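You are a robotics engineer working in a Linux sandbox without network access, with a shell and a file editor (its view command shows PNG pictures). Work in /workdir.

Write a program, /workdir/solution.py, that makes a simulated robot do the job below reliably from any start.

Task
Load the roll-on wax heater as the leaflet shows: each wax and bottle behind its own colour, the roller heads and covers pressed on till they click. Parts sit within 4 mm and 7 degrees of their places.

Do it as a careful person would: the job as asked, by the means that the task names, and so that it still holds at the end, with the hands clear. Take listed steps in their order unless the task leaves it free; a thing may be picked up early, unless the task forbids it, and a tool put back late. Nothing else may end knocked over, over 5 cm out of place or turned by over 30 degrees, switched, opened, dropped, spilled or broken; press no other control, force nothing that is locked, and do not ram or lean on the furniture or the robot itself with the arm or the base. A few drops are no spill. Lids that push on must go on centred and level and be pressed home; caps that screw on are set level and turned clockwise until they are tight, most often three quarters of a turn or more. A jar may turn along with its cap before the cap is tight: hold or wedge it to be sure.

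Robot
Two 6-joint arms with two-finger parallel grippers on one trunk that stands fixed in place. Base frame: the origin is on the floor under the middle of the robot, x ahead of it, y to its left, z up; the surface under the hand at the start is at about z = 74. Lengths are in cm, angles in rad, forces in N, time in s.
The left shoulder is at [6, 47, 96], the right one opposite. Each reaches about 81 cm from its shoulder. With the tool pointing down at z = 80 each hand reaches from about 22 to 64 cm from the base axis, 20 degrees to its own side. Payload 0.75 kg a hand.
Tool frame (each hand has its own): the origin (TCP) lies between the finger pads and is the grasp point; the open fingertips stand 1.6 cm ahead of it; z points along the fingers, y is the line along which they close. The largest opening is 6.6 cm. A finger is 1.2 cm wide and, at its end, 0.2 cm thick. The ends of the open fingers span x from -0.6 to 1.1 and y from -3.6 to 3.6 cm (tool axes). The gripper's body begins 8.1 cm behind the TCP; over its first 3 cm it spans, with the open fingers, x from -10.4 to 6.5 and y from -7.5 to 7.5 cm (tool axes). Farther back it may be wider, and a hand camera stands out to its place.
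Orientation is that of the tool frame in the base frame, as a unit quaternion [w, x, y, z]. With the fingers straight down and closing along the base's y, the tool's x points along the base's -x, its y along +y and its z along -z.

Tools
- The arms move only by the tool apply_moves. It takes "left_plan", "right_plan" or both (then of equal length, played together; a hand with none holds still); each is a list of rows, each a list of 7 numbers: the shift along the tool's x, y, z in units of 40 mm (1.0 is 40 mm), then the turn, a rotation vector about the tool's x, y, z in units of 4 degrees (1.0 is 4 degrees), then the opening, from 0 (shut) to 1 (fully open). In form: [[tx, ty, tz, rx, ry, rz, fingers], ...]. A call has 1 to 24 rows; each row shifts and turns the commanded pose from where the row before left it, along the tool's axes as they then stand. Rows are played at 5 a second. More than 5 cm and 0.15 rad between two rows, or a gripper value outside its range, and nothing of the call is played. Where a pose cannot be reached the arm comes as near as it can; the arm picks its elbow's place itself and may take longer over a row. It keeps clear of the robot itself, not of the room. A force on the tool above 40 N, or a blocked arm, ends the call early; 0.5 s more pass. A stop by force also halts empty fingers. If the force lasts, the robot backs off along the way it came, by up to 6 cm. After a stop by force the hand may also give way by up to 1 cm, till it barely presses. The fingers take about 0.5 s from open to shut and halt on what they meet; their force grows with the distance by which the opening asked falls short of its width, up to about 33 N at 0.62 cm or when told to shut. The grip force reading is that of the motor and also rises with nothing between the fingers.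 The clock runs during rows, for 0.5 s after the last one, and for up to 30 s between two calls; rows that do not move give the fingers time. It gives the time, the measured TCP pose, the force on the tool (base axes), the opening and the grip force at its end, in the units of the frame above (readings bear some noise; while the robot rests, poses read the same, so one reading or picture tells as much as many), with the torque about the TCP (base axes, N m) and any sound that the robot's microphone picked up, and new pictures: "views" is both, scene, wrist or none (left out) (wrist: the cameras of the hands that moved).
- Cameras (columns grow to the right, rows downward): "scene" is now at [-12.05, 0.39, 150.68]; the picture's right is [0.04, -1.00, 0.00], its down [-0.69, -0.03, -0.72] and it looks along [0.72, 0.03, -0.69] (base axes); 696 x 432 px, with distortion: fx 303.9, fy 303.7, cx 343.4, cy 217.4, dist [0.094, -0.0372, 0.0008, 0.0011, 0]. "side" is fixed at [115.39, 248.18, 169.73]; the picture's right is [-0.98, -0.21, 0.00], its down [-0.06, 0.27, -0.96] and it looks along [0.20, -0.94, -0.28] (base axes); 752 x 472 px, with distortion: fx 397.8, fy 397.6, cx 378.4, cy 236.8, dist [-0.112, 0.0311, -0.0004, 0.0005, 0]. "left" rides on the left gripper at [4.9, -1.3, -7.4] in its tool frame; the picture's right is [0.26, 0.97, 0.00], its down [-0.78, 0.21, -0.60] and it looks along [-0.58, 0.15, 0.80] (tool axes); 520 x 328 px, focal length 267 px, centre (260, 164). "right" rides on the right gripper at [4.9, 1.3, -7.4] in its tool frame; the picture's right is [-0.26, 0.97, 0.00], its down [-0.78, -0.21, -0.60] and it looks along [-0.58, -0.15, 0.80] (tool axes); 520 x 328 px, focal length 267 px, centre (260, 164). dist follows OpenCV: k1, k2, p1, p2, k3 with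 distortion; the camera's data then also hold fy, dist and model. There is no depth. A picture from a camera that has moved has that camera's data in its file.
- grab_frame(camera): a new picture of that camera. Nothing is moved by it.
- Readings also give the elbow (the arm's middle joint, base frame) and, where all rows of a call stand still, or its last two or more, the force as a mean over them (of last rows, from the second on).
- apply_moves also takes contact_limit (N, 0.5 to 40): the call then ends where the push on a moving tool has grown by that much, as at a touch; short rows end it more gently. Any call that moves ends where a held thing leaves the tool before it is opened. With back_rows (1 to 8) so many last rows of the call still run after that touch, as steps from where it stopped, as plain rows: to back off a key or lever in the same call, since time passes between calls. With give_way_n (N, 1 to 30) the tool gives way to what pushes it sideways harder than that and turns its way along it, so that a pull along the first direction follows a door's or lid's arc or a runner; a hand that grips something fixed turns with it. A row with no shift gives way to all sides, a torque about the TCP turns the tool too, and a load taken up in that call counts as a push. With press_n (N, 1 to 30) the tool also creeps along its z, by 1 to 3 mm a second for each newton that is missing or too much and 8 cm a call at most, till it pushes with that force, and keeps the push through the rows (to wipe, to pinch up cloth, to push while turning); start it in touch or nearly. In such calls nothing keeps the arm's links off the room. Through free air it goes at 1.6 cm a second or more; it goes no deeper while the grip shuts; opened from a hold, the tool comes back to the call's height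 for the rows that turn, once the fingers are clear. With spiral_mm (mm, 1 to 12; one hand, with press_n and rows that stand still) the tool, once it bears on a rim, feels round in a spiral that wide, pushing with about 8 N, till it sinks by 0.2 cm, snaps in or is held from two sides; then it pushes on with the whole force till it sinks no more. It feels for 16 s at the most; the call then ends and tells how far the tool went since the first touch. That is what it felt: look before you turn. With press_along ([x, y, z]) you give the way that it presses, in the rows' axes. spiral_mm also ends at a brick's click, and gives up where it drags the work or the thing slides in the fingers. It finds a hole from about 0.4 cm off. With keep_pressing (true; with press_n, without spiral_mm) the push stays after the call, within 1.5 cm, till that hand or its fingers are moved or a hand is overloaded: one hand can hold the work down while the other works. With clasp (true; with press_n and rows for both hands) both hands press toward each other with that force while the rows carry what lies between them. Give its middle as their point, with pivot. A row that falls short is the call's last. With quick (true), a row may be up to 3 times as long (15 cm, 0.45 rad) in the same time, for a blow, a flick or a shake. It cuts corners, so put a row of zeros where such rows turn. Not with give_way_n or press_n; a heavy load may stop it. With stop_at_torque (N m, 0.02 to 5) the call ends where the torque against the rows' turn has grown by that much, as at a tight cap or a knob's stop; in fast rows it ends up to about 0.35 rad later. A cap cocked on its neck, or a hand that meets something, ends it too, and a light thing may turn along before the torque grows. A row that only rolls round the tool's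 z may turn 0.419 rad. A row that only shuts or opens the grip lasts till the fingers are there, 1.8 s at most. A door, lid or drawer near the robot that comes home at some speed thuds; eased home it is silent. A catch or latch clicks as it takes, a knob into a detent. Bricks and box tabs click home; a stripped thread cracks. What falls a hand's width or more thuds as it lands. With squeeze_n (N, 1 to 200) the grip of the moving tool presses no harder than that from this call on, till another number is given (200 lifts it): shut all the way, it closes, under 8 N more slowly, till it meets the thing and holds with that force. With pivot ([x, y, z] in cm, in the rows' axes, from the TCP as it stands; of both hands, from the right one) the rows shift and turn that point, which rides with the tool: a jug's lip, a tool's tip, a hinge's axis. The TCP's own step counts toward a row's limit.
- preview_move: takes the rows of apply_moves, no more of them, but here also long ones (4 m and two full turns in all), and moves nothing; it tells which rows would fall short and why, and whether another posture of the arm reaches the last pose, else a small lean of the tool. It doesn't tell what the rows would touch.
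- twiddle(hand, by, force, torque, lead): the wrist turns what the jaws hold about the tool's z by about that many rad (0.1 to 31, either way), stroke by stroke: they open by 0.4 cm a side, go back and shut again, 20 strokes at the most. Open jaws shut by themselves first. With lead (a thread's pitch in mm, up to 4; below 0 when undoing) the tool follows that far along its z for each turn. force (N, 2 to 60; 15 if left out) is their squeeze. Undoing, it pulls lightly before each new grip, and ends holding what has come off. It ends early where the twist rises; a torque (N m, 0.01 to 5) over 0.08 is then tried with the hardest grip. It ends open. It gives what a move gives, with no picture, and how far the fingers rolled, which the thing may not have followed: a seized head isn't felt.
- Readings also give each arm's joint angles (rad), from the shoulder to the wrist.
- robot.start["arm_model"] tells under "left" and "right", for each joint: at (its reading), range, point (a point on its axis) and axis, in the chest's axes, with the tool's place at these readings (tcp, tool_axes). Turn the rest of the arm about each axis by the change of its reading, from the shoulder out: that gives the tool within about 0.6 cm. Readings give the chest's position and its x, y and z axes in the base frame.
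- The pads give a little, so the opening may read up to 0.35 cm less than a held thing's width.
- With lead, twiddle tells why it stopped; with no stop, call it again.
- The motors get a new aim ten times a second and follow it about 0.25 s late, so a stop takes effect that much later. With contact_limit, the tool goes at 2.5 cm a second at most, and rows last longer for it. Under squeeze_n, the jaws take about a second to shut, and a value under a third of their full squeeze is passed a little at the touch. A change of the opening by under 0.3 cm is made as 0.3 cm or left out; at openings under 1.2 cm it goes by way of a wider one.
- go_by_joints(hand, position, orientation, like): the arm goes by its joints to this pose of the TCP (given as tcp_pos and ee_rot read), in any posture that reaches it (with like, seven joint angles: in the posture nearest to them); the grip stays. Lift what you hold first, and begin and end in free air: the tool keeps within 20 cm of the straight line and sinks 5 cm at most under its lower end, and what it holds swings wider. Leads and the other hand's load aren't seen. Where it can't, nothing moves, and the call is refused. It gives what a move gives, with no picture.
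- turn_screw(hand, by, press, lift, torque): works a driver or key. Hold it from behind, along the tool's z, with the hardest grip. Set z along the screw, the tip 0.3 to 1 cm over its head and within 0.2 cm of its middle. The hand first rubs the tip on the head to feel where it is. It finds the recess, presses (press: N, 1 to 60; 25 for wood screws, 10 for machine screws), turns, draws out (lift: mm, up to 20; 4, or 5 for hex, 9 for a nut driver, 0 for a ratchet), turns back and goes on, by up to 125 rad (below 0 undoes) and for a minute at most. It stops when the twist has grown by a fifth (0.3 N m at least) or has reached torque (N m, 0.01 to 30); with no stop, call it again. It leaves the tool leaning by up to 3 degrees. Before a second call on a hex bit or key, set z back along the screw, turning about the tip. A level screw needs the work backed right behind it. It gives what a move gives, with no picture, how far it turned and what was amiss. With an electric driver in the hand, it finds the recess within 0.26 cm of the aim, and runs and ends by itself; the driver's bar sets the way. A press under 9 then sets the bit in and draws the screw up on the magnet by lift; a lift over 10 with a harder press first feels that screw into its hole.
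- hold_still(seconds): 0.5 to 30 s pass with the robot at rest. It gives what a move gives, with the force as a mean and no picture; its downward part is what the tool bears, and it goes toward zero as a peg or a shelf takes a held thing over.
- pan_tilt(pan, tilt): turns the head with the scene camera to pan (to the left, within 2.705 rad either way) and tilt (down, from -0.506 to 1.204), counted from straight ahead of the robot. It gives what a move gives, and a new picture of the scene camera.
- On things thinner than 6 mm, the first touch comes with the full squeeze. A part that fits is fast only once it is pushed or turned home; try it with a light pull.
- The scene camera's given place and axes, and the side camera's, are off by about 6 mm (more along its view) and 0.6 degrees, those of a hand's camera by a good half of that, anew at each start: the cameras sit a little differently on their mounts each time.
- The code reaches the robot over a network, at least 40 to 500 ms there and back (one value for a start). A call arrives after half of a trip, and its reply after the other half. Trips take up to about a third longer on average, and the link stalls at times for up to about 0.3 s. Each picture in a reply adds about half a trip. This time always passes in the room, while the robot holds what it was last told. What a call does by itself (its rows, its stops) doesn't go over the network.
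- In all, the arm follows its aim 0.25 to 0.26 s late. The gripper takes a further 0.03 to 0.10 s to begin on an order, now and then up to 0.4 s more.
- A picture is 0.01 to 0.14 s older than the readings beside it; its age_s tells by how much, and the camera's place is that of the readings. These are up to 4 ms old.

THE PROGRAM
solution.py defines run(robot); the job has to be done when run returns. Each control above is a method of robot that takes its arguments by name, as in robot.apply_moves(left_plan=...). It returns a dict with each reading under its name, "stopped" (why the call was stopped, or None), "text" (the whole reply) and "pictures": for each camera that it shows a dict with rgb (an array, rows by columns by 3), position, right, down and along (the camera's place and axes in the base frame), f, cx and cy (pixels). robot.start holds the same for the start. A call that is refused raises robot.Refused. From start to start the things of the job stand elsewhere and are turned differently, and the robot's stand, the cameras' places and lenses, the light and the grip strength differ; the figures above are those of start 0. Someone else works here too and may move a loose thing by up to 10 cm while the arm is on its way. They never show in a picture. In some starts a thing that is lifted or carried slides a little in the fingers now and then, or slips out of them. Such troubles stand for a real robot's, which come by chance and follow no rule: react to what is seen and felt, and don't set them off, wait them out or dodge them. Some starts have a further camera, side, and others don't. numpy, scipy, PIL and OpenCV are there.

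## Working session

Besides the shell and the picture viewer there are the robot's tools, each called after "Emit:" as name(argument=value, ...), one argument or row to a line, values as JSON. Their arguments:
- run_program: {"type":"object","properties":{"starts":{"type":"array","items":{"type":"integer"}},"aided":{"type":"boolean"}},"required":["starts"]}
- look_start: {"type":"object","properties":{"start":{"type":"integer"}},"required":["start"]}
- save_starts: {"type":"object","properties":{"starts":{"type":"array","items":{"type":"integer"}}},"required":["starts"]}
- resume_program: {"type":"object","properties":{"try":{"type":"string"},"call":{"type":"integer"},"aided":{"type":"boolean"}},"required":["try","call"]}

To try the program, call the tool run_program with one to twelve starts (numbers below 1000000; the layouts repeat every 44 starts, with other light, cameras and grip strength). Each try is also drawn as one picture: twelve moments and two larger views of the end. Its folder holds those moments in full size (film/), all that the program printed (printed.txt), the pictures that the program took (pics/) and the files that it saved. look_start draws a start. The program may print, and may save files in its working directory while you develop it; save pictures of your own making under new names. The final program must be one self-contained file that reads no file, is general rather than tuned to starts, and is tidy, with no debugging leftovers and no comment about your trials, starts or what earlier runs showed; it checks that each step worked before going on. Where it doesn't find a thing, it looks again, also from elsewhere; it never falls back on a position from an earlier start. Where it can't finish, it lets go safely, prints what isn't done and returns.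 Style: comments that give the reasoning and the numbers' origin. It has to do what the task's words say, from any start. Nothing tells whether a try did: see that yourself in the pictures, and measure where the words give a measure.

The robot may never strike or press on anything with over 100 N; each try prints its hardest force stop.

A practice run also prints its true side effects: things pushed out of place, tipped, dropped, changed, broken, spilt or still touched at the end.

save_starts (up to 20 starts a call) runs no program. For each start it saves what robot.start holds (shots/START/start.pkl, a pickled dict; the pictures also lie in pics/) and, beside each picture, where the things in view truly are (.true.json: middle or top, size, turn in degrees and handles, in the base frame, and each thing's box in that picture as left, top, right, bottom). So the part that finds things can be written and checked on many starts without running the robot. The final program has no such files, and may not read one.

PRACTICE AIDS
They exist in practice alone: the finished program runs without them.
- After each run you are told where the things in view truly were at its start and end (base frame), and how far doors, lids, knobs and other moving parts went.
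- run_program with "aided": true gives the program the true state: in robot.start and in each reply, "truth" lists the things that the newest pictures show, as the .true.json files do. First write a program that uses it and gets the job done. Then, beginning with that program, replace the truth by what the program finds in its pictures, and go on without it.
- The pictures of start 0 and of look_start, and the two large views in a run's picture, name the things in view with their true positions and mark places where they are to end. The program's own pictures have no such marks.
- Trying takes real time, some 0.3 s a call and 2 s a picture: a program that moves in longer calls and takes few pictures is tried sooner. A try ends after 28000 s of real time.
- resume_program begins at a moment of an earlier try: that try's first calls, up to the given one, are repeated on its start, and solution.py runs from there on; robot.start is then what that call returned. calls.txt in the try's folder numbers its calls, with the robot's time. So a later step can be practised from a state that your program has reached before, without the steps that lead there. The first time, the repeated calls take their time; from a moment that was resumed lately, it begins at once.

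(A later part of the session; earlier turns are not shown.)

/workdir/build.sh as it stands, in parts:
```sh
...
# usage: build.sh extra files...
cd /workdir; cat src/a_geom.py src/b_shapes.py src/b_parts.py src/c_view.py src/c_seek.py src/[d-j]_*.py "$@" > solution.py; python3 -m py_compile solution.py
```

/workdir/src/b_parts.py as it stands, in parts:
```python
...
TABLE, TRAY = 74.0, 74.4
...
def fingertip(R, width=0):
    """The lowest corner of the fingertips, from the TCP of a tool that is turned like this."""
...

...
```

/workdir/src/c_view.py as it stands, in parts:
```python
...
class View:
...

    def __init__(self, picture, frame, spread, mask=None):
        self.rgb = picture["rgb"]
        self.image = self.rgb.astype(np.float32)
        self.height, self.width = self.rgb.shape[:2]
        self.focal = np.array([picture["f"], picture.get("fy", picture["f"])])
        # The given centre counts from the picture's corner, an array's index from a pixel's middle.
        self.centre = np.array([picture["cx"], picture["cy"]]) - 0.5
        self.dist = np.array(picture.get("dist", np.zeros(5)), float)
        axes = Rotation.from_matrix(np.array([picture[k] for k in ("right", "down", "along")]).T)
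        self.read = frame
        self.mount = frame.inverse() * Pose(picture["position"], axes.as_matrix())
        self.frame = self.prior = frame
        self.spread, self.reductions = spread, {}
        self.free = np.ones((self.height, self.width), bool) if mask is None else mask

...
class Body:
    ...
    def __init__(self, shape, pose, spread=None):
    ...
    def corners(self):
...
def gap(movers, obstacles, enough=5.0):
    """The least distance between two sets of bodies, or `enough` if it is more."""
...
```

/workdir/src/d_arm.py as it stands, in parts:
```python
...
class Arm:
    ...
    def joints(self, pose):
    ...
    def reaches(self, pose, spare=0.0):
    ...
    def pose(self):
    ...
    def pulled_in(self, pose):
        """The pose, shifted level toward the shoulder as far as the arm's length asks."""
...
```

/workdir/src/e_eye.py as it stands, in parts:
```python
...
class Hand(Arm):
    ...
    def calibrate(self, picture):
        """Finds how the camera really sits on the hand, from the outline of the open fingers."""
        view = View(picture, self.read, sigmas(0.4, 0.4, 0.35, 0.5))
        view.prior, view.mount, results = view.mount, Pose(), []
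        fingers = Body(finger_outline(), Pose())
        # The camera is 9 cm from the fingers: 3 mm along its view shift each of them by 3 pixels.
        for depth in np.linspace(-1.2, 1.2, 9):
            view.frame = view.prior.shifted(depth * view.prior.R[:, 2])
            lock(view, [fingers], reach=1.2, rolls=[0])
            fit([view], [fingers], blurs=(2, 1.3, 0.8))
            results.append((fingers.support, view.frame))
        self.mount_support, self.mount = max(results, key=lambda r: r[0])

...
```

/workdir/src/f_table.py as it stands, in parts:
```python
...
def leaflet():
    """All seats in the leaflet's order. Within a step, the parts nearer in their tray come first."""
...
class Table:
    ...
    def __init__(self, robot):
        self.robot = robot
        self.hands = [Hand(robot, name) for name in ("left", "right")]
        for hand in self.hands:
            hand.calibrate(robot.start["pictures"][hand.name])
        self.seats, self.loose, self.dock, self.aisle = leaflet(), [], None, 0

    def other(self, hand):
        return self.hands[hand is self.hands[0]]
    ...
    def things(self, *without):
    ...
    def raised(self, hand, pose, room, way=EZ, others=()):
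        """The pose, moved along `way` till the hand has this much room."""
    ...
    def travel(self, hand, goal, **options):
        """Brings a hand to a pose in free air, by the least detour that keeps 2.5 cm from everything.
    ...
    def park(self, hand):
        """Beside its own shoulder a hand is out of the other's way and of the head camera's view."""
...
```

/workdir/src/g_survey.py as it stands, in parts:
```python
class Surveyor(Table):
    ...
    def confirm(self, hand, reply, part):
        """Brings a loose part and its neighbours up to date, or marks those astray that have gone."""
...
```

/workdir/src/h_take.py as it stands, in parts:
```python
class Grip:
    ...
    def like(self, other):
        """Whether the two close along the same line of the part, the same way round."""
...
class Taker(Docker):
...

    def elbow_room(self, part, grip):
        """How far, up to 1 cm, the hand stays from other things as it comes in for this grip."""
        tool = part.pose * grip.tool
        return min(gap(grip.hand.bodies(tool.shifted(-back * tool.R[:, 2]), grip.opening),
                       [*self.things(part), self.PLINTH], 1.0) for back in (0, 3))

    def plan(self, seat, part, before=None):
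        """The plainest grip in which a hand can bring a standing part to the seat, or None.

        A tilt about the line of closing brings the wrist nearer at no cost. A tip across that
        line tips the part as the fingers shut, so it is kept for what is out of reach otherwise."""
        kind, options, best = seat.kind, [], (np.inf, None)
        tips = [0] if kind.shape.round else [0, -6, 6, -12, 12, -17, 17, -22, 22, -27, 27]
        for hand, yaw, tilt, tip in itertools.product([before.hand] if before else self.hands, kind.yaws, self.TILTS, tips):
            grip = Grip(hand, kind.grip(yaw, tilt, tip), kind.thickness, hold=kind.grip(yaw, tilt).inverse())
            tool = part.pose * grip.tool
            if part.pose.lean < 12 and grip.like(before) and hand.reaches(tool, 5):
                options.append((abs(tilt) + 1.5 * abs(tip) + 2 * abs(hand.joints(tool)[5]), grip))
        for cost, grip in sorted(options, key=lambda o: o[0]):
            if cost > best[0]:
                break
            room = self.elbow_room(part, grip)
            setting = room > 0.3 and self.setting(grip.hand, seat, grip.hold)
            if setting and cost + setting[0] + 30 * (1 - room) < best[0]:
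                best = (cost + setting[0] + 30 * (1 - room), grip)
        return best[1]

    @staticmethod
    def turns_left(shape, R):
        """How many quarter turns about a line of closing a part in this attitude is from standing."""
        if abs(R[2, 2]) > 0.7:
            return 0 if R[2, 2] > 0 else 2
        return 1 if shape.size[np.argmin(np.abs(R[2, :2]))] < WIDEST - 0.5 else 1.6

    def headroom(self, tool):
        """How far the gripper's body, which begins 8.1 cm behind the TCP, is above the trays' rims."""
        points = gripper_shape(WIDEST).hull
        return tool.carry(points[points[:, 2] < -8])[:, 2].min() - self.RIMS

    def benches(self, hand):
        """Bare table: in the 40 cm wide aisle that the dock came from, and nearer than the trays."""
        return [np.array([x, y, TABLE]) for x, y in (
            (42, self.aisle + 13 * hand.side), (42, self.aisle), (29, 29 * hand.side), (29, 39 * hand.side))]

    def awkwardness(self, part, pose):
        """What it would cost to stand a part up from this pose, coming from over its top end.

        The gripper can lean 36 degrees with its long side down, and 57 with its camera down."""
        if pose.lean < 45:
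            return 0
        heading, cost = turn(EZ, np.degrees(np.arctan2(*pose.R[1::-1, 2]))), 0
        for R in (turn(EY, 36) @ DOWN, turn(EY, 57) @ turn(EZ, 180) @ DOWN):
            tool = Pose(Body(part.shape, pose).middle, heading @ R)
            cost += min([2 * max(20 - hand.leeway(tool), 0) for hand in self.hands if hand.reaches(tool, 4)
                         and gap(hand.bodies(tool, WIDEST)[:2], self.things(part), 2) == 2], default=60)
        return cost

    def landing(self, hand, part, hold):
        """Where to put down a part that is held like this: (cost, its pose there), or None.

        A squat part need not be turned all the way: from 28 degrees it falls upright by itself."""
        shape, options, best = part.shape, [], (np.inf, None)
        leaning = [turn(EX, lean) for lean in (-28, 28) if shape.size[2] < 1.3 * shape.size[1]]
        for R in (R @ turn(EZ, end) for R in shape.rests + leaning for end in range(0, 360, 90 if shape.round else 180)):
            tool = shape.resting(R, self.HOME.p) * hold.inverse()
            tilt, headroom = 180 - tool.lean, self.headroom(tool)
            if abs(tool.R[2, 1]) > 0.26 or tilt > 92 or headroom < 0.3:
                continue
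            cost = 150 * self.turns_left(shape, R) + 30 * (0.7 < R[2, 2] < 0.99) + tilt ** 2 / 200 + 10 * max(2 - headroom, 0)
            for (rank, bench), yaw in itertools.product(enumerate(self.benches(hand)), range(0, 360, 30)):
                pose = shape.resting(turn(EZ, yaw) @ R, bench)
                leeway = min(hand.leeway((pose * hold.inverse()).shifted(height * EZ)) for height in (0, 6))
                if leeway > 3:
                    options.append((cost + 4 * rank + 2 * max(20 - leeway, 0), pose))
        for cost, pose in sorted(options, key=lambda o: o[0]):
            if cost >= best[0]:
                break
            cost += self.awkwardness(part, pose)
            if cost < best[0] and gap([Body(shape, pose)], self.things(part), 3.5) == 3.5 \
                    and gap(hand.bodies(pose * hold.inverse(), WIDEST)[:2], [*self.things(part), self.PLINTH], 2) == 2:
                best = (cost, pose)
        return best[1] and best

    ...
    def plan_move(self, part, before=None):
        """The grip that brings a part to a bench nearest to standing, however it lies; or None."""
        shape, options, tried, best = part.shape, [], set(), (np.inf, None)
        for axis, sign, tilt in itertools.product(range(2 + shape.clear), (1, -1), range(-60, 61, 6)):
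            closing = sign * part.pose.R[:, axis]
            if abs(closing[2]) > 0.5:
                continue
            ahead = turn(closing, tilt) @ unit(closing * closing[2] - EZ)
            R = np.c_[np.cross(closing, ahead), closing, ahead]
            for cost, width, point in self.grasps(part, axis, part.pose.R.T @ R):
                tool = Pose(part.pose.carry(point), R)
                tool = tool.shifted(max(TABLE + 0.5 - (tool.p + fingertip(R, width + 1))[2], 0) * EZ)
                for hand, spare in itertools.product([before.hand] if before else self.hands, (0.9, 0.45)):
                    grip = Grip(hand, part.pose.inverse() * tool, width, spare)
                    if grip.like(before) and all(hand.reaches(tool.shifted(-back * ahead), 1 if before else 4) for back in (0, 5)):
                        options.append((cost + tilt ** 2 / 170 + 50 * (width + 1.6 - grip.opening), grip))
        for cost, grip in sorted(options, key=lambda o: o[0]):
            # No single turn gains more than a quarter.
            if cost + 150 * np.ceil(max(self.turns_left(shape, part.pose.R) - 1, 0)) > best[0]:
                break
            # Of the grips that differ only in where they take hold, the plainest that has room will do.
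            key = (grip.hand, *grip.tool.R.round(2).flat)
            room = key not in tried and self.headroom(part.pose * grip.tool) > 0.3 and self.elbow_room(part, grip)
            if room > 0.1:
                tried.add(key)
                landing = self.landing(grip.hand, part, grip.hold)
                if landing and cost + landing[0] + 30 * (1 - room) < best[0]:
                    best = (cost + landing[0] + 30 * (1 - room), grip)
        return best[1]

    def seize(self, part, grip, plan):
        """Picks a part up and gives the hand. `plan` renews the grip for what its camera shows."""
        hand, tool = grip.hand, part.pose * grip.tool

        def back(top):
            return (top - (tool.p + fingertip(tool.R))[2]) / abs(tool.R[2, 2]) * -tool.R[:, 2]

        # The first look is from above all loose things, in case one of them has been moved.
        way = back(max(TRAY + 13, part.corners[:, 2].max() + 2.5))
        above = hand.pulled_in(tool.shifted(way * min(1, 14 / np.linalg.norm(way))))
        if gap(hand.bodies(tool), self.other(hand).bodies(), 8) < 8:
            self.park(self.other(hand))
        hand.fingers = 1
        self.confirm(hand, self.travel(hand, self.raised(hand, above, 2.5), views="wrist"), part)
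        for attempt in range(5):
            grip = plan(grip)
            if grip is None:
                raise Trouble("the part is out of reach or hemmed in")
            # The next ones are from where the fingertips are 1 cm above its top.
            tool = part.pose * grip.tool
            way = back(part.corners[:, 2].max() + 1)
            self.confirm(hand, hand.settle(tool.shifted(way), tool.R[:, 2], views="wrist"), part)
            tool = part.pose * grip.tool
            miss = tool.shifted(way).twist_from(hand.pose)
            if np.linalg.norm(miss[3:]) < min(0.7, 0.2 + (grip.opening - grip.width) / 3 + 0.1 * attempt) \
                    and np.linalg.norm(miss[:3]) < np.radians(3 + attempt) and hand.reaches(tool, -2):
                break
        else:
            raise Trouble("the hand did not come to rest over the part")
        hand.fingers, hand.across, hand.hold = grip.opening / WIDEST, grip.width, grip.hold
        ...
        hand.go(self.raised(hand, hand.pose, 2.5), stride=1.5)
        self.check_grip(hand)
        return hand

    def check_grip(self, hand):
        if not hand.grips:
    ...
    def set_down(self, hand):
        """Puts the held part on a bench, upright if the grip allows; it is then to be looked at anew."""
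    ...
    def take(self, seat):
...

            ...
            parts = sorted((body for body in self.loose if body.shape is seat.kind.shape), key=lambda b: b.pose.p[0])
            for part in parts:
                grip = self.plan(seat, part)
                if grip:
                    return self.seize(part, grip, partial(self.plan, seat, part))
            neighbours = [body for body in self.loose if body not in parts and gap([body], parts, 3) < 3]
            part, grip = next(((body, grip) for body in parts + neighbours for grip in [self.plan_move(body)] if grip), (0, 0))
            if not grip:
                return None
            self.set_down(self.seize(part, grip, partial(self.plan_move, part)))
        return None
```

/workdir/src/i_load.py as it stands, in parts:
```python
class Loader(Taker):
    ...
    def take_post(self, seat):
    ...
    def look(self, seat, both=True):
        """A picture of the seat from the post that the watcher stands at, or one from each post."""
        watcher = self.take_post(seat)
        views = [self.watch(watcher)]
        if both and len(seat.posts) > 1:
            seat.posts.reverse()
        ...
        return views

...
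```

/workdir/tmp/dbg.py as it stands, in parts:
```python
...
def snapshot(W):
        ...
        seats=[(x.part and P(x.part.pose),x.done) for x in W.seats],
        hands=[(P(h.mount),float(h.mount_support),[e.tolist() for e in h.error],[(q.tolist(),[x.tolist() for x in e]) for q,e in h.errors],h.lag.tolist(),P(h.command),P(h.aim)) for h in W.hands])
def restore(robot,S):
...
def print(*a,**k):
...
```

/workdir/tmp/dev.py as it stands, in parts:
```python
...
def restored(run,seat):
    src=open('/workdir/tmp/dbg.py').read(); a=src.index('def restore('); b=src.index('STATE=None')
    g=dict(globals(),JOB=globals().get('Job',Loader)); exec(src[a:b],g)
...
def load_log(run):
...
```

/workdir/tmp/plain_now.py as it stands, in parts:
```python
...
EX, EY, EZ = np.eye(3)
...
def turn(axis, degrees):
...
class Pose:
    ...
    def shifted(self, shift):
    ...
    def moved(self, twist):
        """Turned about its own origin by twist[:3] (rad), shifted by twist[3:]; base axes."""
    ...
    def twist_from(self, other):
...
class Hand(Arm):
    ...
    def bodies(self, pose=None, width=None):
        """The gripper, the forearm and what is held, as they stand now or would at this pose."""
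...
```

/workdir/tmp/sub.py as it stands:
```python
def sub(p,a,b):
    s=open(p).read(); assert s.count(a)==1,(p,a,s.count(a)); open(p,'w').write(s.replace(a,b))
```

```bash
cd /workdir; grep -A45 "#549-551" runs/026_start7/debug.txt | cut -c1-210; python3 - <<'E'
exec(open('/workdir/tmp/dev.py').read())
log=load_log('026_start7')
for i in (549,550,551,557,558):
    r=log[i]; print(i+1,r['call'],r.get('right_tcp_pos'),r.get('right_joint angles'),[l for l in r['text'].split('\n') if 'reach' in l or 'stopped' in l])
E
```

```text
  #549-551 inspect [42.21 -8.87 78.89] lean 1 sc 0.67 -> [42.14 -9.08 78.80] lean 1 sup 0.84 true [42.1, -8.9, 78.8] tilt 0 yaw -22.0
  #551 seize plan right [42.14 -9.08 78.80] lean 1 tool tilt 9 w 3.2/5.0 true [42.1, -8.9, 78.8] tilt 0 yaw -22.0
  #552 confirm True r[-0.00 0.01 0.18] p[0.08 0.16 -0.02] err [-0.00 -0.01 0.11] [2.10 -1.04 2.31]
  #553 confirm True r[-0.00 0.00 0.05] p[-0.02 -0.02 -0.01] err [-0.01 0.00 0.08] [2.15 -1.02 2.33]
  #554 confirm True r[-0.00 0.00 0.02] p[0.01 0.01 -0.01] err [-0.00 -0.00 0.07] [2.06 -0.96 2.33]
      #557 r miss r[-0.53 0.25 -0.23] p[0.12 0.01 -0.24] F [0.20 1.90 -3.10] w 2.97 
!!! purple bottle: the right hand has no free way
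  #559 TROUBLE the right arm: out of reach 
!!! purple bottle: the right arm: out of reach
      #561 r miss r[1.88 -1.14 3.23] p[0.56 0.24 -0.06] F [0.30 0.00 -2.00] w 2.97 
#562 dock [27.87 0.80 74.00] -89.7 [([27.6, -0.1, 75.7], -89.0)]
      #565 r miss r[-0.62 0.72 -0.19] p[0.17 -0.27 -0.55] F [-2.70 -3.40 -0.30] w 2.97 
      #566 r miss r[-0.71 0.48 -0.29] p[0.27 -0.30 -0.50] F [1.30 0.20 0.90] w 2.97 
  #567 TROUBLE the right arm: stopped in row 5 (right hand): the force on the tool changed by as much as was asked 
      #568 r miss r[-0.40 0.41 0.04] p[-0.17 -0.12 0.00] F [-2.40 -2.90 0.40] w 6.57 
  #569 set down [42.00 -9.15 78.72] lean 0
  #570-572 inspect [42.05 -8.45 78.89] lean 0 sc 0.69 -> [42.14 -8.59 78.83] lean 1 sup 0.83 true [42.2, -8.4, 78.8] tilt 0 yaw -164.0
  #572 seize plan right [42.14 -8.59 78.83] lean 1 tool tilt 10 w 3.2/5.0 true [42.2, -8.4, 78.8] tilt 0 yaw -164.0
  #573 confirm True r[-0.00 0.00 5.00] p[0.09 0.18 -0.02] err [-0.00 -0.00 0.07] [1.63 -1.04 2.25]
  #574 confirm True r[-0.00 0.00 0.03] p[-0.01 -0.04 -0.01] err [0.00 -0.00 0.05] [1.75 -1.03 2.27]
  #575 confirm True r[0.00 0.00 0.03] p[-0.01 -0.02 -0.01] err [-0.00 0.00 0.06] [1.86 -0.95 2.30]
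      #578 r miss r[0.12 0.30 -0.02] p[0.00 0.06 -0.07] F [0.90 0.30 -3.80] w 2.97 
!!! purple bottle: the left hand has no free way
      #579 r miss r[0.73 -0.46 -0.98] p[-0.51 0.40 0.12] F [0.00 -0.40 -2.80] w 2.97 
#580 dock [27.87 0.80 74.00] -89.7 [([27.6, -0.1, 75.7], -89.0)]
      #583 r miss r[-0.47 -0.09 -0.77] p[0.15 -0.02 -0.16] F [-1.50 -3.90 -2.00] w 2.97 
   #586 v2 mid [13.98 1.14 19.92] foot [13.88 1.20 15.20] yaw -0.8 lean 1.4 sup 0.83/75 true mid [13.92 1.06 19.80] yaw -31 tilt 1 | chg r[1.66 -0.68 0.01] p[0.28 0.79 -0.49]
      #587 r miss r[-0.03 -0.16 -0.94] p[0.21 0.27 -0.12] F [-0.70 -0.70 -0.50] w 2.97 
      #588 r miss r[-0.36 -0.33 -0.87] p[0.38 0.06 -0.10] F [0.30 0.60 1.40] w 2.97 
      #589 r miss r[-0.03 -0.14 -1.26] p[0.42 0.15 -0.10] F [0.40 -0.20 0.80] w 2.97 
      #590 r miss r[0.13 -0.23 -0.22] p[0.13 -0.06 0.06] F [1.90 0.00 2.00] w 2.97 
   #591 v1 mid [14.65 0.83 8.55] foot [14.65 0.88 3.83] yaw -0.2 lean 0.7 sup 0.74/34 true mid [14.61 0.65 8.60] yaw -30 tilt 0 | chg r[-0.06 -0.43 -0.00] p[-0.03 -0.00 -0.08]
      #592 r miss r[0.00 -0.11 -0.08] p[0.11 -0.06 0.07] F [1.80 1.20 0.80] w 2.97 
      #593 r miss r[-0.00 -0.11 -0.00] p[0.08 -0.12 0.08] F [0.10 0.80 4.60] w 2.97 
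      #594 r miss r[-0.08 -0.20 0.07] p[0.07 -0.12 0.07] F [-1.00 -0.50 11.60] w 2.97 
      #595 r miss r[-0.08 -0.03 0.01] p[0.07 -0.17 0.03] F [4.60 5.60 -2.20] w 2.95 
      #596 r miss r[-0.16 0.04 0.10] p[0.04 -0.19 0.06] F [-0.10 -0.50 -0.10] w 4.97 
   #600 v2 mid [14.65 0.69 6.10] foot [14.68 0.71 1.38] yaw 0.0 lean 0.4 sup 0.79/53 true mid [14.61 0.65 6.20] yaw -29 tilt 0 | chg r[-0.26 -0.24 -0.00] p[-0.12 0.11 -0.07]
#600 SEAT honey cartridge t 2107.1 cpu 463
!!! honey cartridge: no such part is in sight and within reach
#600 SEAT rose cartridge t 2107.1 cpu 463
  #618-620 inspect [47.71 -33.42 75.40] lean 90 sc 0.69 -> None true [45.6, -32.0, 77.2] tilt 112 yaw 9.0
  #678-680 inspect [43.96 -34.00 79.47] lean 0 sc 0.48 -> None true [45.6, -32.0, 77.2] tilt 112 yaw 9.0
!!! rose cartridge: no such part is in sight and within reach
550 apply_moves [43.77, -15.95, 88.78] [0.637, 0.517, 0.0, 1.414, 0.134, 1.176, -0.986] []
551 apply_moves [36.04, -10.98, 87.64] [0.902, 0.475, 0.0, 1.524, -0.072, 1.117, 0.925] []
552 apply_moves [42.44, -7.87, 90.54] [0.81, 0.836, 0.0, 0.78, 0.03, 1.663, -0.096] []
558 apply_moves [44.1, -10.16, 83.82] [0.761, 0.908, 0.0, 0.876, 0.021, 1.541, -0.089] []
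559 apply_moves [44.13, -10.21, 83.83] [0.759, 0.906, 0.0, 0.876, 0.021, 1.541, -0.087] ['right hand out of reach, approached as far as the arm can: row 1 (row 1: the arm would meet the other arm; short by 0.3 cm and 0.035 rad)']
```

```bash
cd /workdir; cp -r src src_bak_0130; cat tmp/t51.py; cat tmp/dry.py; cat tmp/both.sh
```

```text
src=open('/workdir/tmp/dry.py').read(); exec(src[:src.index("if __name__")])
half=int(sys.argv[1]); rng=np.random.default_rng(half)
for n in range(int(sys.argv[2])):
    s=rng.integers(40); W=world(s,n); W.find_dock(); W.move_load(W.home)
    k=[0,3,6,9,12][n%5]; seat=W.seats[k]; shape=seat.kind.shape
    for x in W.seats[:k]:
        x.part=Body(x.kind.shape,W.place_of(x)); c=[b for b in W.loose if b.shape is x.kind.shape]
        if c: W.loose.remove(c[0])
    part=[b for b in W.loose if b.shape is shape][0]; side=np.sign(part.pose.p[1])
    ri=rng.integers(1,len(shape.rests))
    while True:
        place=np.array([rng.uniform(25,60),side*rng.uniform(0,45),TABLE]); part.pose=shape.resting(turn(EZ,rng.uniform(0,360))@shape.rests[ri],place)
        if gap([part],W.things(part)+[W.PLINTH],1)>=1: break
    out=f'{seat.kind.name} rest {ri} at {f2(place[:2])} gap {gap([part],W.things(part)):.1f}:'
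    for step in range(5):
        t0=time.time()
        if W.plan(seat,part): out+=' OK'; break
        g=W.plan_move(part); t1=time.time()-t0
        if not g: out+=' NO PLAN'; break
        t=part.pose*g.tool; W.robot.thick=g.width-.1
        try:
            h=W.seize(part,g,partial(W.plan_move,part)); W.set_down(h); part.astray=False
        except Trouble as e:
            import traceback; out+=f' [{e} @{[f.name for f in traceback.extract_tb(e.__traceback__)][1:]}]'; break
        out+=f' | {h.name[0]} w{g.width} tilt {180-t.lean:.0f}>{180-(part.pose*h.hold.inverse()).lean:.0f} lean {part.pose.lean:.0f} y{part.middle[1]:.0f} {t1:.0f}s'
        if part.pose.lean<30: part.pose=standing(*part.middle[:2],TABLE,part.pose.yaw)
    print(out,flush=True)
exec(open('/workdir/tmp/rp.py').read())
Arm.LAG=Arm.LAG*0; Arm.STIFFNESS=Arm.STIFFNESS*1e6
class Sim:
    def __init__(s,st): s.start=st; s.P={n:tool(st,n) for n in ('left','right')}; s.w={'left':6.6,'right':6.6}; s.n=0; s.rows=0
    def reply(s):
        r=dict(stopped=None,text='',heard='snap',pictures={})
        for n,p in s.P.items():
            q=Rotation.from_matrix(p.R).as_quat(); r.update({n+'_tcp_pos':p.p,n+'_ee_rot':[q[3],*q[:3]],n+'_opening':s.w[n],n+'_force':[0,0,0]})
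        return r
    def apply_moves(s,**k):
        s.n+=1
        for n in s.P:
            for row in k.get(n+'_plan',[]):
                s.rows+=1; s.P[n]=s.P[n]*Pose(4*np.array(row[:3]),Rotation.from_rotvec(np.radians(4*np.array(row[3:6]))).as_matrix()); s.w[n]=row[6]*6.6 or s.thick
        return s.reply()
    Refused=KeyError
def world(s,seed):
    rng=np.random.default_rng(seed); st=pickle.load(open(f'shots/{s}/start.pkl','rb'))
    Hand.calibrate=lambda h,p:setattr(h,'mount',Pose((4.9,-1.3*h.side,-7.4)))
    W=Job(Sim(st)); B=true_bodies(truth_of(s)); K={h.name:(rng.normal(size=3)*1.6,rng.normal(size=(3,6))*1.2,rng.uniform(0,6,6)) for h in W.hands}
    def see(h):
        a,b,c=K[h.name]; q=h.joints(h.read); h.error=(rng.normal(size=3)*.1,Rotation.from_rotvec(np.radians(a+b@np.sin(q+c)+rng.normal(size=3)*.5)).as_matrix()); h.errors.append((q,h.error))
    key={'piece':'honey hand piece','roller':'honey roller head','cover':'honey cover','clean':'blue bottle','oil':'purple bottle','honey':'honey cartridge','rose':'rose cartridge','aloe':'aloe cartridge'}
    for b in B:
        if 'dock' in b.name: W.dock=b; continue
        b.shape=seat_of(W,[v for k,v in key.items() if k in b.name][0]).kind.shape
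        if not any(np.linalg.norm(b.pose.p-x.pose.p)<1 for x in W.loose): W.loose.append(b)
    W.confirm=lambda h,r,p:(see(h),True)[1]
    W.sight_dock=lambda h,r:(see(h),True)[1]
    W.watch=lambda w,r=None:see(w); W.search=lambda s:None; ys=np.array([b.pose.p[1] for b in W.loose])-W.dock.pose.p[1]; W.aisle=W.dock.pose.p[1]+(ys[ys>0].min()+ys[ys<0].max())/2; W.half=(ys[ys>0].min()-ys[ys<0].max())/2
    def sight(seat,both=True):
        h=seat.hand; W.look(seat,both)
        h.hold=(h.hold*Pose(rng.normal(size=3)*.08,Rotation.from_rotvec(np.radians(rng.normal(size=3)*(2 if not h.trimmed else .2))).as_matrix())); h.held.pose=h.pose*h.hold; return True
    W.sight=sight
    def measure(v,p,s): return 1
    W.measure=measure
    W.find_dock=lambda:[W.park(h) for h in W.hands]
    W.home=standing(*(W.HOME.p+rng.uniform(-1,1,3)*(1,1,0)),-90+rng.normal()*2)
    return W
if __name__=='__main__':
  for s in range(int(sys.argv[1]),int(sys.argv[2]) if len(sys.argv)>2 else 40,2):
    W=world(s,s+int(sys.argv[3]) if len(sys.argv)>3 else s); t0=time.time(); out=f'{s} n{len(W.loose)}'
    try:
        W.find_dock(); W.robot.thick=4.9; W.slide_dock()
    except Trouble as e: out+=f' DOCK {e}'
    W.move_load(W.home)
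    for seat in W.seats:
        W.robot.thick=seat.kind.thickness-.1; W.set_down=lambda h:(_ for _ in ()).throw(Trouble('needs move'))
        try:
            h=W.take(seat); tilt=np.degrees(np.arcsin(h.hold.R[0,2])); W.put(h,seat); W.secure(seat); out+=f' {h.name[0]}{tilt:.0f}'
        except Trouble as e:
            import traceback
            if any(b.shape is seat.kind.shape for b in W.loose) or any(h.held for h in W.hands) or seat.part: out+=f' [{seat.name}: {e} @{[f.name for f in traceback.extract_tb(e.__traceback__)][1:]}]'
            c=sorted((b for b in W.loose if b.shape is seat.kind.shape),key=lambda b:b.pose.p[0])
            if c and not seat.part and not any(h.held for h in W.hands): W.loose.remove(c[0])
            seat.part=Body(seat.kind.shape,W.place_of(seat))
            for h in W.hands: h.held=None; h.read=h.aim=h.command=W.robot.P[h.name]=Pose((24,52*h.side,100),DOWN)
    print(out,'| calls',W.robot.n,'rows',W.robot.rows,'%.0fs'%(time.time()-t0),flush=True)
#!/bin/bash
f=$1; shift
OMP_NUM_THREADS=1 python3 $f 0 "$@" > tmp/o1 2>&1 & OMP_NUM_THREADS=1 python3 $f 1 "$@" > tmp/o2 2>&1; wait; cat tmp/o1 tmp/o2
```

```bash
cd /workdir; tmp/both.sh tmp/dry.py 40 > tmp/dry_before.txt; tmp/both.sh tmp/t51.py 30 > tmp/t51_before.txt; grep -c "\[" tmp/dry_before.txt; grep -c " OK" tmp/t51_before.txt; grep -v " OK" tmp/t51_before.txt | cut -c1-200
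```

```text
Still running in the background as job /tmp/bash_jobs.1000/5e5d58a1072a (pid 556).
```

```bash
cd /workdir; J=/tmp/bash_jobs.1000/5e5d58a1072a; cat $J/rc 2>/dev/null; cat $J/stdout $J/stderr 2>/dev/null; ps aux | grep python3 | grep -v grep; wc -l tmp/dry_before.txt tmp/t51_before.txt tmp/o1 tmp/o2; diff -rq src src_bak_0130
```

```text
0
1
52
cover rest 1 at [39.79 1.27] gap 3.0: | r w5.85 tilt 6>6 lean 90 y-15 3s | r w5.85 tilt 0>0 lean 90 y-15 2s | r w5.85 tilt 0>0 lean 90 y-15 3s | r w5.85 tilt 0>0 lean 90 y-15 2s | r w5.85 tilt 0>0 lea
cartridge rest 2 at [52.55 -10.77] gap 5.0: NO PLAN
cover rest 1 at [35.45 30.24] gap 5.0: | l w5.85 tilt 48>0 lean 90 y5 4s | l w5.85 tilt 18>18 lean 90 y5 2s | l w5.85 tilt 0>0 lean 90 y5 2s | l w5.85 tilt 0>0 lean 90 y5 2s | l w5.85 tilt 0>0 lean 90
hand piece rest 3 at [40.41 42.96] gap 2.6: NO PLAN
hand piece rest 3 at [58.88 0.66] gap 5.0: NO PLAN
cartridge rest 2 at [58.50 -6.69] gap 5.0: NO PLAN
cover rest 1 at [49.43 5.79] gap 5.0: | l w5.85 tilt 18>18 lean 90 y4 0s | l w5.85 tilt 18>18 lean 90 y4 2s | l w5.85 tilt 18>18 lean 90 y4 2s | l w5.85 tilt 18>18 lean 90 y4 2s | l w5.85 tilt 18>18 l
bottle rest 1 at [59.97 11.80] gap 5.0: NO PLAN
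   40 tmp/dry_before.txt
   60 tmp/t51_before.txt
   30 tmp/o1
   30 tmp/o2
  160 total
```

```bash
cd /workdir; grep "\[" tmp/dry_before.txt | cut -c1-300; python3 - <<'E'
exec(open('tmp/sub.py').read())
p='src/h_take.py'
sub(p,'''    def elbow_room(self, part, grip):
        """How far, up to 1 cm, the hand stays from other things as it comes in for this grip."""
        tool = part.pose * grip.tool
        return min(gap(grip.hand.bodies(tool.shifted(-back * tool.R[:, 2]), grip.opening),
                       [*self.things(part), self.PLINTH], 1.0) for back in (0, 3))
''','''    def elbow_room(self, part, grip):
        """How far, up to 1 cm, the hand stays from other things as it comes in for this grip.

        The arm refuses to come within a centimetre of the robot's plinth, so that counts as nearer."""
        tool = part.pose * grip.tool
        way = [grip.hand.bodies(tool.shifted(-back * tool.R[:, 2]), grip.opening) for back in (0, 3, 7)]
        return min(gap(way[0] + way[1], self.things(part), 1), gap(sum(way, []), [self.PLINTH], 2) - 1)

    def qualms(self, hand, tool):
        """The cost of a grip for each time that one within 3 cm and 12 degrees of it has failed."""
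        misses = [tool.twist_from(pose) for other, pose in self.failures if other is hand]
        return 20 * sum(np.linalg.norm(m[3:]) < 3 and np.linalg.norm(m[:3]) < np.radians(12) for m in misses)
''')
sub(p,'''                options.append((abs(tilt) + 1.5 * abs(tip) + 2 * abs(hand.joints(tool)[5]), grip))
''','''                cost = abs(tilt) + 1.5 * abs(tip) + 2 * abs(hand.joints(tool)[5])
                options.append((cost + self.qualms(hand, tool), grip))
''')
sub(p,'''                    if grip.like(before) and all(hand.reaches(tool.shifted(-back * ahead), 1 if before else 4) for back in (0, 5)):
                        options.append((cost + tilt ** 2 / 170 + 50 * (width + 1.6 - grip.opening), grip))
''','''                    if grip.like(before) and all(hand.reaches(tool.shifted(-back * ahead), 1 if before else 4) for back in (0, 5)):
                        options.append((cost + tilt ** 2 / 170 + 50 * (width + 1.6 - grip.opening) + 2 * self.qualms(hand, tool), grip))
''')
sub(p,'''            room = key not in tried and self.headroom(part.pose * grip.tool) > 0.3 and self.elbow_room(part, grip)
            if room > 0.1:
''','''            room = key not in tried and self.headroom(part.pose * grip.tool) > 0.3 and self.elbow_room(part, grip)
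            if room > 0.1 and (before or grip.hand.reaches(self.lookout(part, grip))):
''')
sub(p,'''    def seize(self, part, grip, plan):
        """Picks a part up and gives the hand. `plan` renews the grip for what its camera shows."""
        hand, tool = grip.hand, part.pose * grip.tool

        def back(top):
            return (top - (tool.p + fingertip(tool.R))[2]) / abs(tool.R[2, 2]) * -tool.R[:, 2]

        # The first look is from above all loose things, in case one of them has been moved.
        way = back(max(TRAY + 13, part.corners[:, 2].max() + 2.5))
        above = hand.pulled_in(tool.shifted(way * min(1, 14 / np.linalg.norm(way))))
        if gap(hand.bodies(tool), self.other(hand).bodies(), 8) < 8:
            self.park(self.other(hand))
        hand.fingers = 1
        self.confirm(hand, self.travel(hand, self.raised(hand, above, 2.5), views="wrist"), part)
''','''    @staticmethod
    def way_back(tool, top):
        """The shift back along the tool's axis that brings the fingertips to the height `top`."""
        return (top - (tool.p + fingertip(tool.R))[2]) / abs(tool.R[2, 2]) * -tool.R[:, 2]

    def lookout(self, part, grip):
        """The first look at a part is from above all loose things, in case one has been moved."""
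        tool = part.pose * grip.tool
        way = self.way_back(tool, max(TRAY + 13, part.corners[:, 2].max() + 2.5))
        return self.raised(grip.hand, tool.shifted(way * min(1, 14 / np.linalg.norm(way))), 2.5)

    def seize(self, part, grip, plan):
        """Picks a part up and gives the hand. `plan` renews the grip for what its camera shows."""
        hand, tool = grip.hand, part.pose * grip.tool
        if gap(hand.bodies(tool), self.other(hand).bodies(), 8) < 8:
            self.park(self.other(hand))
        hand.fingers = 1
        self.confirm(hand, self.travel(hand, self.lookout(part, grip), views="wrist"), part)
''')
sub(p,'''            way = back(part.corners[:, 2].max() + 1)
''','''            way = self.way_back(tool, part.corners[:, 2].max() + 1)
''')
sub(p,'''            for part in parts:
                grip = self.plan(seat, part)
                if grip:
                    return self.seize(part, grip, partial(self.plan, seat, part))
            neighbours = [body for body in self.loose if body not in parts and gap([body], parts, 3) < 3]
            part, grip = next(((body, grip) for body in parts + neighbours for grip in [self.plan_move(body)] if grip), (0, 0))
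            if not grip:
                return None
            self.set_down(self.seize(part, grip, partial(self.plan_move, part)))
        return None
''','''            neighbours = [body for body in self.loose if body not in parts and gap([body], parts, 3) < 3]
            ways = [(part, partial(self.plan, seat, part), True) for part in parts] \\
                + [(part, partial(self.plan_move, part), False) for part in parts + neighbours]
            for part, plan, ready in ways:
                if grip := plan():
                    break
            else:
                return None
            tool = part.pose * grip.tool
            try:
                self.seize(part, grip, plan)
            except Trouble:
                self.failures.append((grip.hand, tool))
                raise
            if ready:
                return grip.hand
            self.set_down(grip.hand)
        return None
''')
sub(p,'''        """Picks a part up and gives the hand. `plan` renews''','''        """Picks a part up. `plan` renews''')
sub(p,'''        self.check_grip(hand)
        return hand

''','''        self.check_grip(hand)

''')
sub(p,'WIDEST - 0.5 else 1.6','WIDEST - 0.5 else 1.9')
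sub(p,'''                if leeway > 3:
                    options.append((cost + 4 * rank + 2 * max(20 - leeway, 0), pose))
''','''                # A standing part gains nothing by coming back to where it was.
                idle = part.pose.lean < 30 and np.linalg.norm(bench - part.pose.p) < 6
                if leeway > 3:
                    options.append((cost + 4 * rank + 2 * max(20 - leeway, 0) + 40 * idle, pose))
''')
sub('src/f_table.py','''        self.seats, self.loose, self.dock, self.aisle = leaflet(), [], None, 0
''','''        self.seats, self.loose, self.dock, self.aisle = leaflet(), [], None, 0
        self.failures = []
''')
sub('src/i_load.py','''        self.take_post(seat)
        self.travel(hand, first)
''','''        # A hand that has taken its part in the aisle stands where the watcher is to go, so it goes first.
        if hand.side * (hand.pose.p[1] - self.aisle) < 17:
            self.park(self.other(hand))
        else:
            self.take_post(seat)
        self.travel(hand, first)
''')
sub('tmp/t51.py','h=W.seize(part,g,partial(W.plan_move,part)); W.set_down(h)','h=g.hand; W.seize(part,g,partial(W.plan_move,part)); W.set_down(h)')
E
timeout 570 tmp/both.sh tmp/t51.py 30 > tmp/t51_after.txt; grep -c " OK" tmp/t51_after.txt; grep -v " OK" tmp/t51_after.txt | cut -c1-200
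```

```text
8 n14 l0 l0 l-10 r0 r18 r0 r0 r0 [honey roller head: a pose is beyond the right arm's reach @['put', 'go']] l-18 l0 l0 l-10 r10 | calls 340 rows 2753 30s
53
cover rest 1 at [39.79 1.27] gap 3.0: | r w5.85 tilt 6>6 lean 90 y-15 2s | r w5.85 tilt 0>0 lean 90 y-15 2s | r w5.85 tilt 30>0 lean 90 y-15 2s | r w5.85 tilt 0>0 lean 90 y-15 2s | r w5.85 tilt 0>0 le
cartridge rest 2 at [52.55 -10.77] gap 5.0: NO PLAN
hand piece rest 3 at [40.41 42.96] gap 2.6: NO PLAN
hand piece rest 3 at [58.88 0.66] gap 5.0: NO PLAN
cartridge rest 2 at [58.50 -6.69] gap 5.0: NO PLAN
cover rest 1 at [49.43 5.79] gap 5.0: | l w5.85 tilt 18>18 lean 90 y4 1s | l w5.85 tilt 18>18 lean 90 y4 3s | l w5.85 tilt 18>18 lean 90 y4 3s | l w5.85 tilt 18>18 lean 90 y4 3s | l w5.85 tilt 18>18 l
bottle rest 1 at [59.97 11.80] gap 5.0: NO PLAN
```

```bash
cd /workdir; python3 - <<'E'
exec(open('tmp/sub.py').read())
p='src/h_take.py'
sub(p,'''        heading, cost = turn(EZ, np.degrees(np.arctan2(*pose.R[1::-1, 2]))), 0
''','''        # A cover on its broad side has to go by way of its narrow one, so it is rolled instead.
        end = 0 if part.shape.clear and abs(pose.R[2, 1]) > 0.7 else 2
        heading, cost = turn(EZ, np.degrees(np.arctan2(*pose.R[1::-1, end]))), 0
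''')
s=open('tmp/t51.py').read().replace('[0,3,6,9,12][n%5]','9'); open('tmp/t51c.py','w').write(s)
E
timeout 570 tmp/both.sh tmp/t51c.py 14 | cut -c1-220
```

```text
cover rest 2 at [50.53 24.46] gap 5.0: | l w3.8 tilt 0>0 lean 90 y14 3s | l w3.8 tilt 42>48 lean 0 y27 3s OK
cover rest 2 at [25.10 38.58] gap 5.0: | l w3.8 tilt 42>48 lean 0 y22 1s OK
cover rest 2 at [31.15 38.84] gap 5.0: | l w3.8 tilt 0>0 lean 90 y13 5s | l w3.8 tilt 42>48 lean 0 y13 3s OK
cover rest 1 at [39.79 1.27] gap 3.0: | r w5.85 tilt 6>6 lean 90 y-15 3s | r w5.85 tilt 54>36 lean 90 y-29 3s | r w3.8 tilt 0>0 lean 90 y-15 4s | r w3.8 tilt 42>48 lean 0 y-15 3s OK
cover rest 2 at [59.90 44.14] gap 5.0: | l w3.8 tilt 54>36 lean 0 y29 3s OK
cover rest 2 at [49.10 17.50] gap 5.0: | l w3.8 tilt 36>48 lean 0 y22 4s OK
cover rest 2 at [43.39 13.96] gap 5.0: | l w3.8 tilt 36>54 lean 0 y-1 3s OK
cover rest 2 at [36.27 26.74] gap 5.0: | l w3.8 tilt 36>48 lean 0 y7 3s OK
cover rest 1 at [56.16 10.22] gap 5.0: NO PLAN
cover rest 1 at [54.14 35.42] gap 5.0: | l w5.85 tilt 54>36 lean 90 y39 4s | l w3.8 tilt 42>48 lean 0 y7 1s OK
cover rest 2 at [40.76 35.83] gap 5.0: | l w3.8 tilt 30>60 lean 0 y17 3s OK
cover rest 1 at [39.16 8.93] gap 1.6: | l w5.85 tilt 48>36 lean 90 y29 3s | l w3.8 tilt 42>48 lean 0 y13 3s OK
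cover rest 2 at [35.45 30.24] gap 3.1: | l w3.8 tilt 30>30 lean 90 y-6 4s | r w3.8 tilt 42>48 lean 0 y-19 3s OK
cover rest 2 at [37.78 4.75] gap 2.7: | l w3.8 tilt 0>0 lean 90 y13 4s | l w3.8 tilt 42>48 lean 0 y13 2s OK
cover rest 2 at [58.27 6.49] gap 5.0: | l w3.8 tilt 24>24 lean 90 y17 1s | l w3.8 tilt 42>48 lean 0 y17 3s OK
cover rest 1 at [39.82 37.25] gap 1.8: NO PLAN
cover rest 2 at [25.96 33.91] gap 5.0: | l w3.8 tilt 0>0 lean 90 y12 3s | l w3.8 tilt 42>48 lean 0 y12 3s OK
cover rest 1 at [52.60 13.64] gap 5.0: | l w5.85 tilt 54>6 lean 90 y13 1s | l w5.85 tilt 36>54 lean 90 y26 3s | l w3.8 tilt 42>48 lean 0 y26 3s OK
cover rest 1 at [39.11 9.16] gap 4.0: | l w5.85 tilt 54>36 lean 90 y39 5s | l w3.8 tilt 42>48 lean 0 y17 4s OK
cover rest 2 at [34.81 21.83] gap 2.2: | l w3.8 tilt 6>6 lean 90 y7 7s | r w3.8 tilt 42>48 lean 0 y-19 4s OK
cover rest 2 at [30.62 43.65] gap 5.0: | l w3.8 tilt 0>0 lean 90 y29 5s | l w3.8 tilt 30>60 lean 0 y4 5s OK
cover rest 1 at [46.82 34.95] gap 3.0: | l w5.85 tilt 54>36 lean 90 y22 3s | l w3.8 tilt 42>48 lean 0 y22 3s OK
cover rest 2 at [26.39 23.79] gap 3.7: | l w3.8 tilt 0>0 lean 90 y13 4s | l w3.8 tilt 42>48 lean 0 y13 3s OK
cover rest 1 at [34.10 37.79] gap 5.0: | l w5.85 tilt 0>0 lean 90 y14 1s | l w5.85 tilt 42>48 lean 90 y27 3s | l w3.8 tilt 42>48 lean 0 y27 3s OK
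cover rest 2 at [51.36 6.66] gap 5.0: | l w3.8 tilt 6>6 lean 90 y13 3s | l w3.8 tilt 42>48 lean 0 y26 4s OK
cover rest 2 at [52.55 8.62] gap 5.0: | l w3.8 tilt 24>24 lean 90 y-1 4s | r w3.8 tilt 42>48 lean 0 y-14 4s OK
cover rest 1 at [27.85 38.49] gap 5.0: | l w5.85 tilt 42>48 lean 90 y27 1s | l w3.8 tilt 54>36 lean 0 y27 3s OK
cover rest 2 at [41.52 12.33] gap 5.0: | l w3.8 tilt 0>0 lean 90 y17 5s | l w3.8 tilt 42>48 lean 0 y17 2s OK
```

```bash
cd /workdir; python3 - <<'E'
exec(open('tmp/sub.py').read())
sub('src/e_eye.py','self.mount_support, self.mount = max(results, key=lambda r: r[0])','self.mount = max(results, key=lambda r: r[0])[1]')
sub('tmp/dbg.py','float(h.mount_support)','1.0')
sub('src/c_view.py','def __init__(self, picture, frame, spread, mask=None):','def __init__(self, picture, frame, spread):')
sub('src/c_view.py',' if mask is None else mask','')
E
grep -n "View(" src/*.py tmp/dbg.py; timeout 575 tmp/both.sh tmp/dry.py 28 > tmp/dry_after.txt; diff <(cut -d'|' -f1 tmp/dry_before.txt | sort -n | head -28) <(cut -d'|' -f1 tmp/dry_after.txt | sort -n)
```

```text
src/e_eye.py:19:        view = View(picture, self.read, sigmas(0.4, 0.4, 0.35, 0.5))
src/e_eye.py:34:        view = View(picture, self.read, sigmas(3, 3, 0.25, 0.25))
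src/g_survey.py:14:            view = View(picture, Pose(picture["position"]), sigmas(0.6, 0.6, 0.6, 0.6))
```

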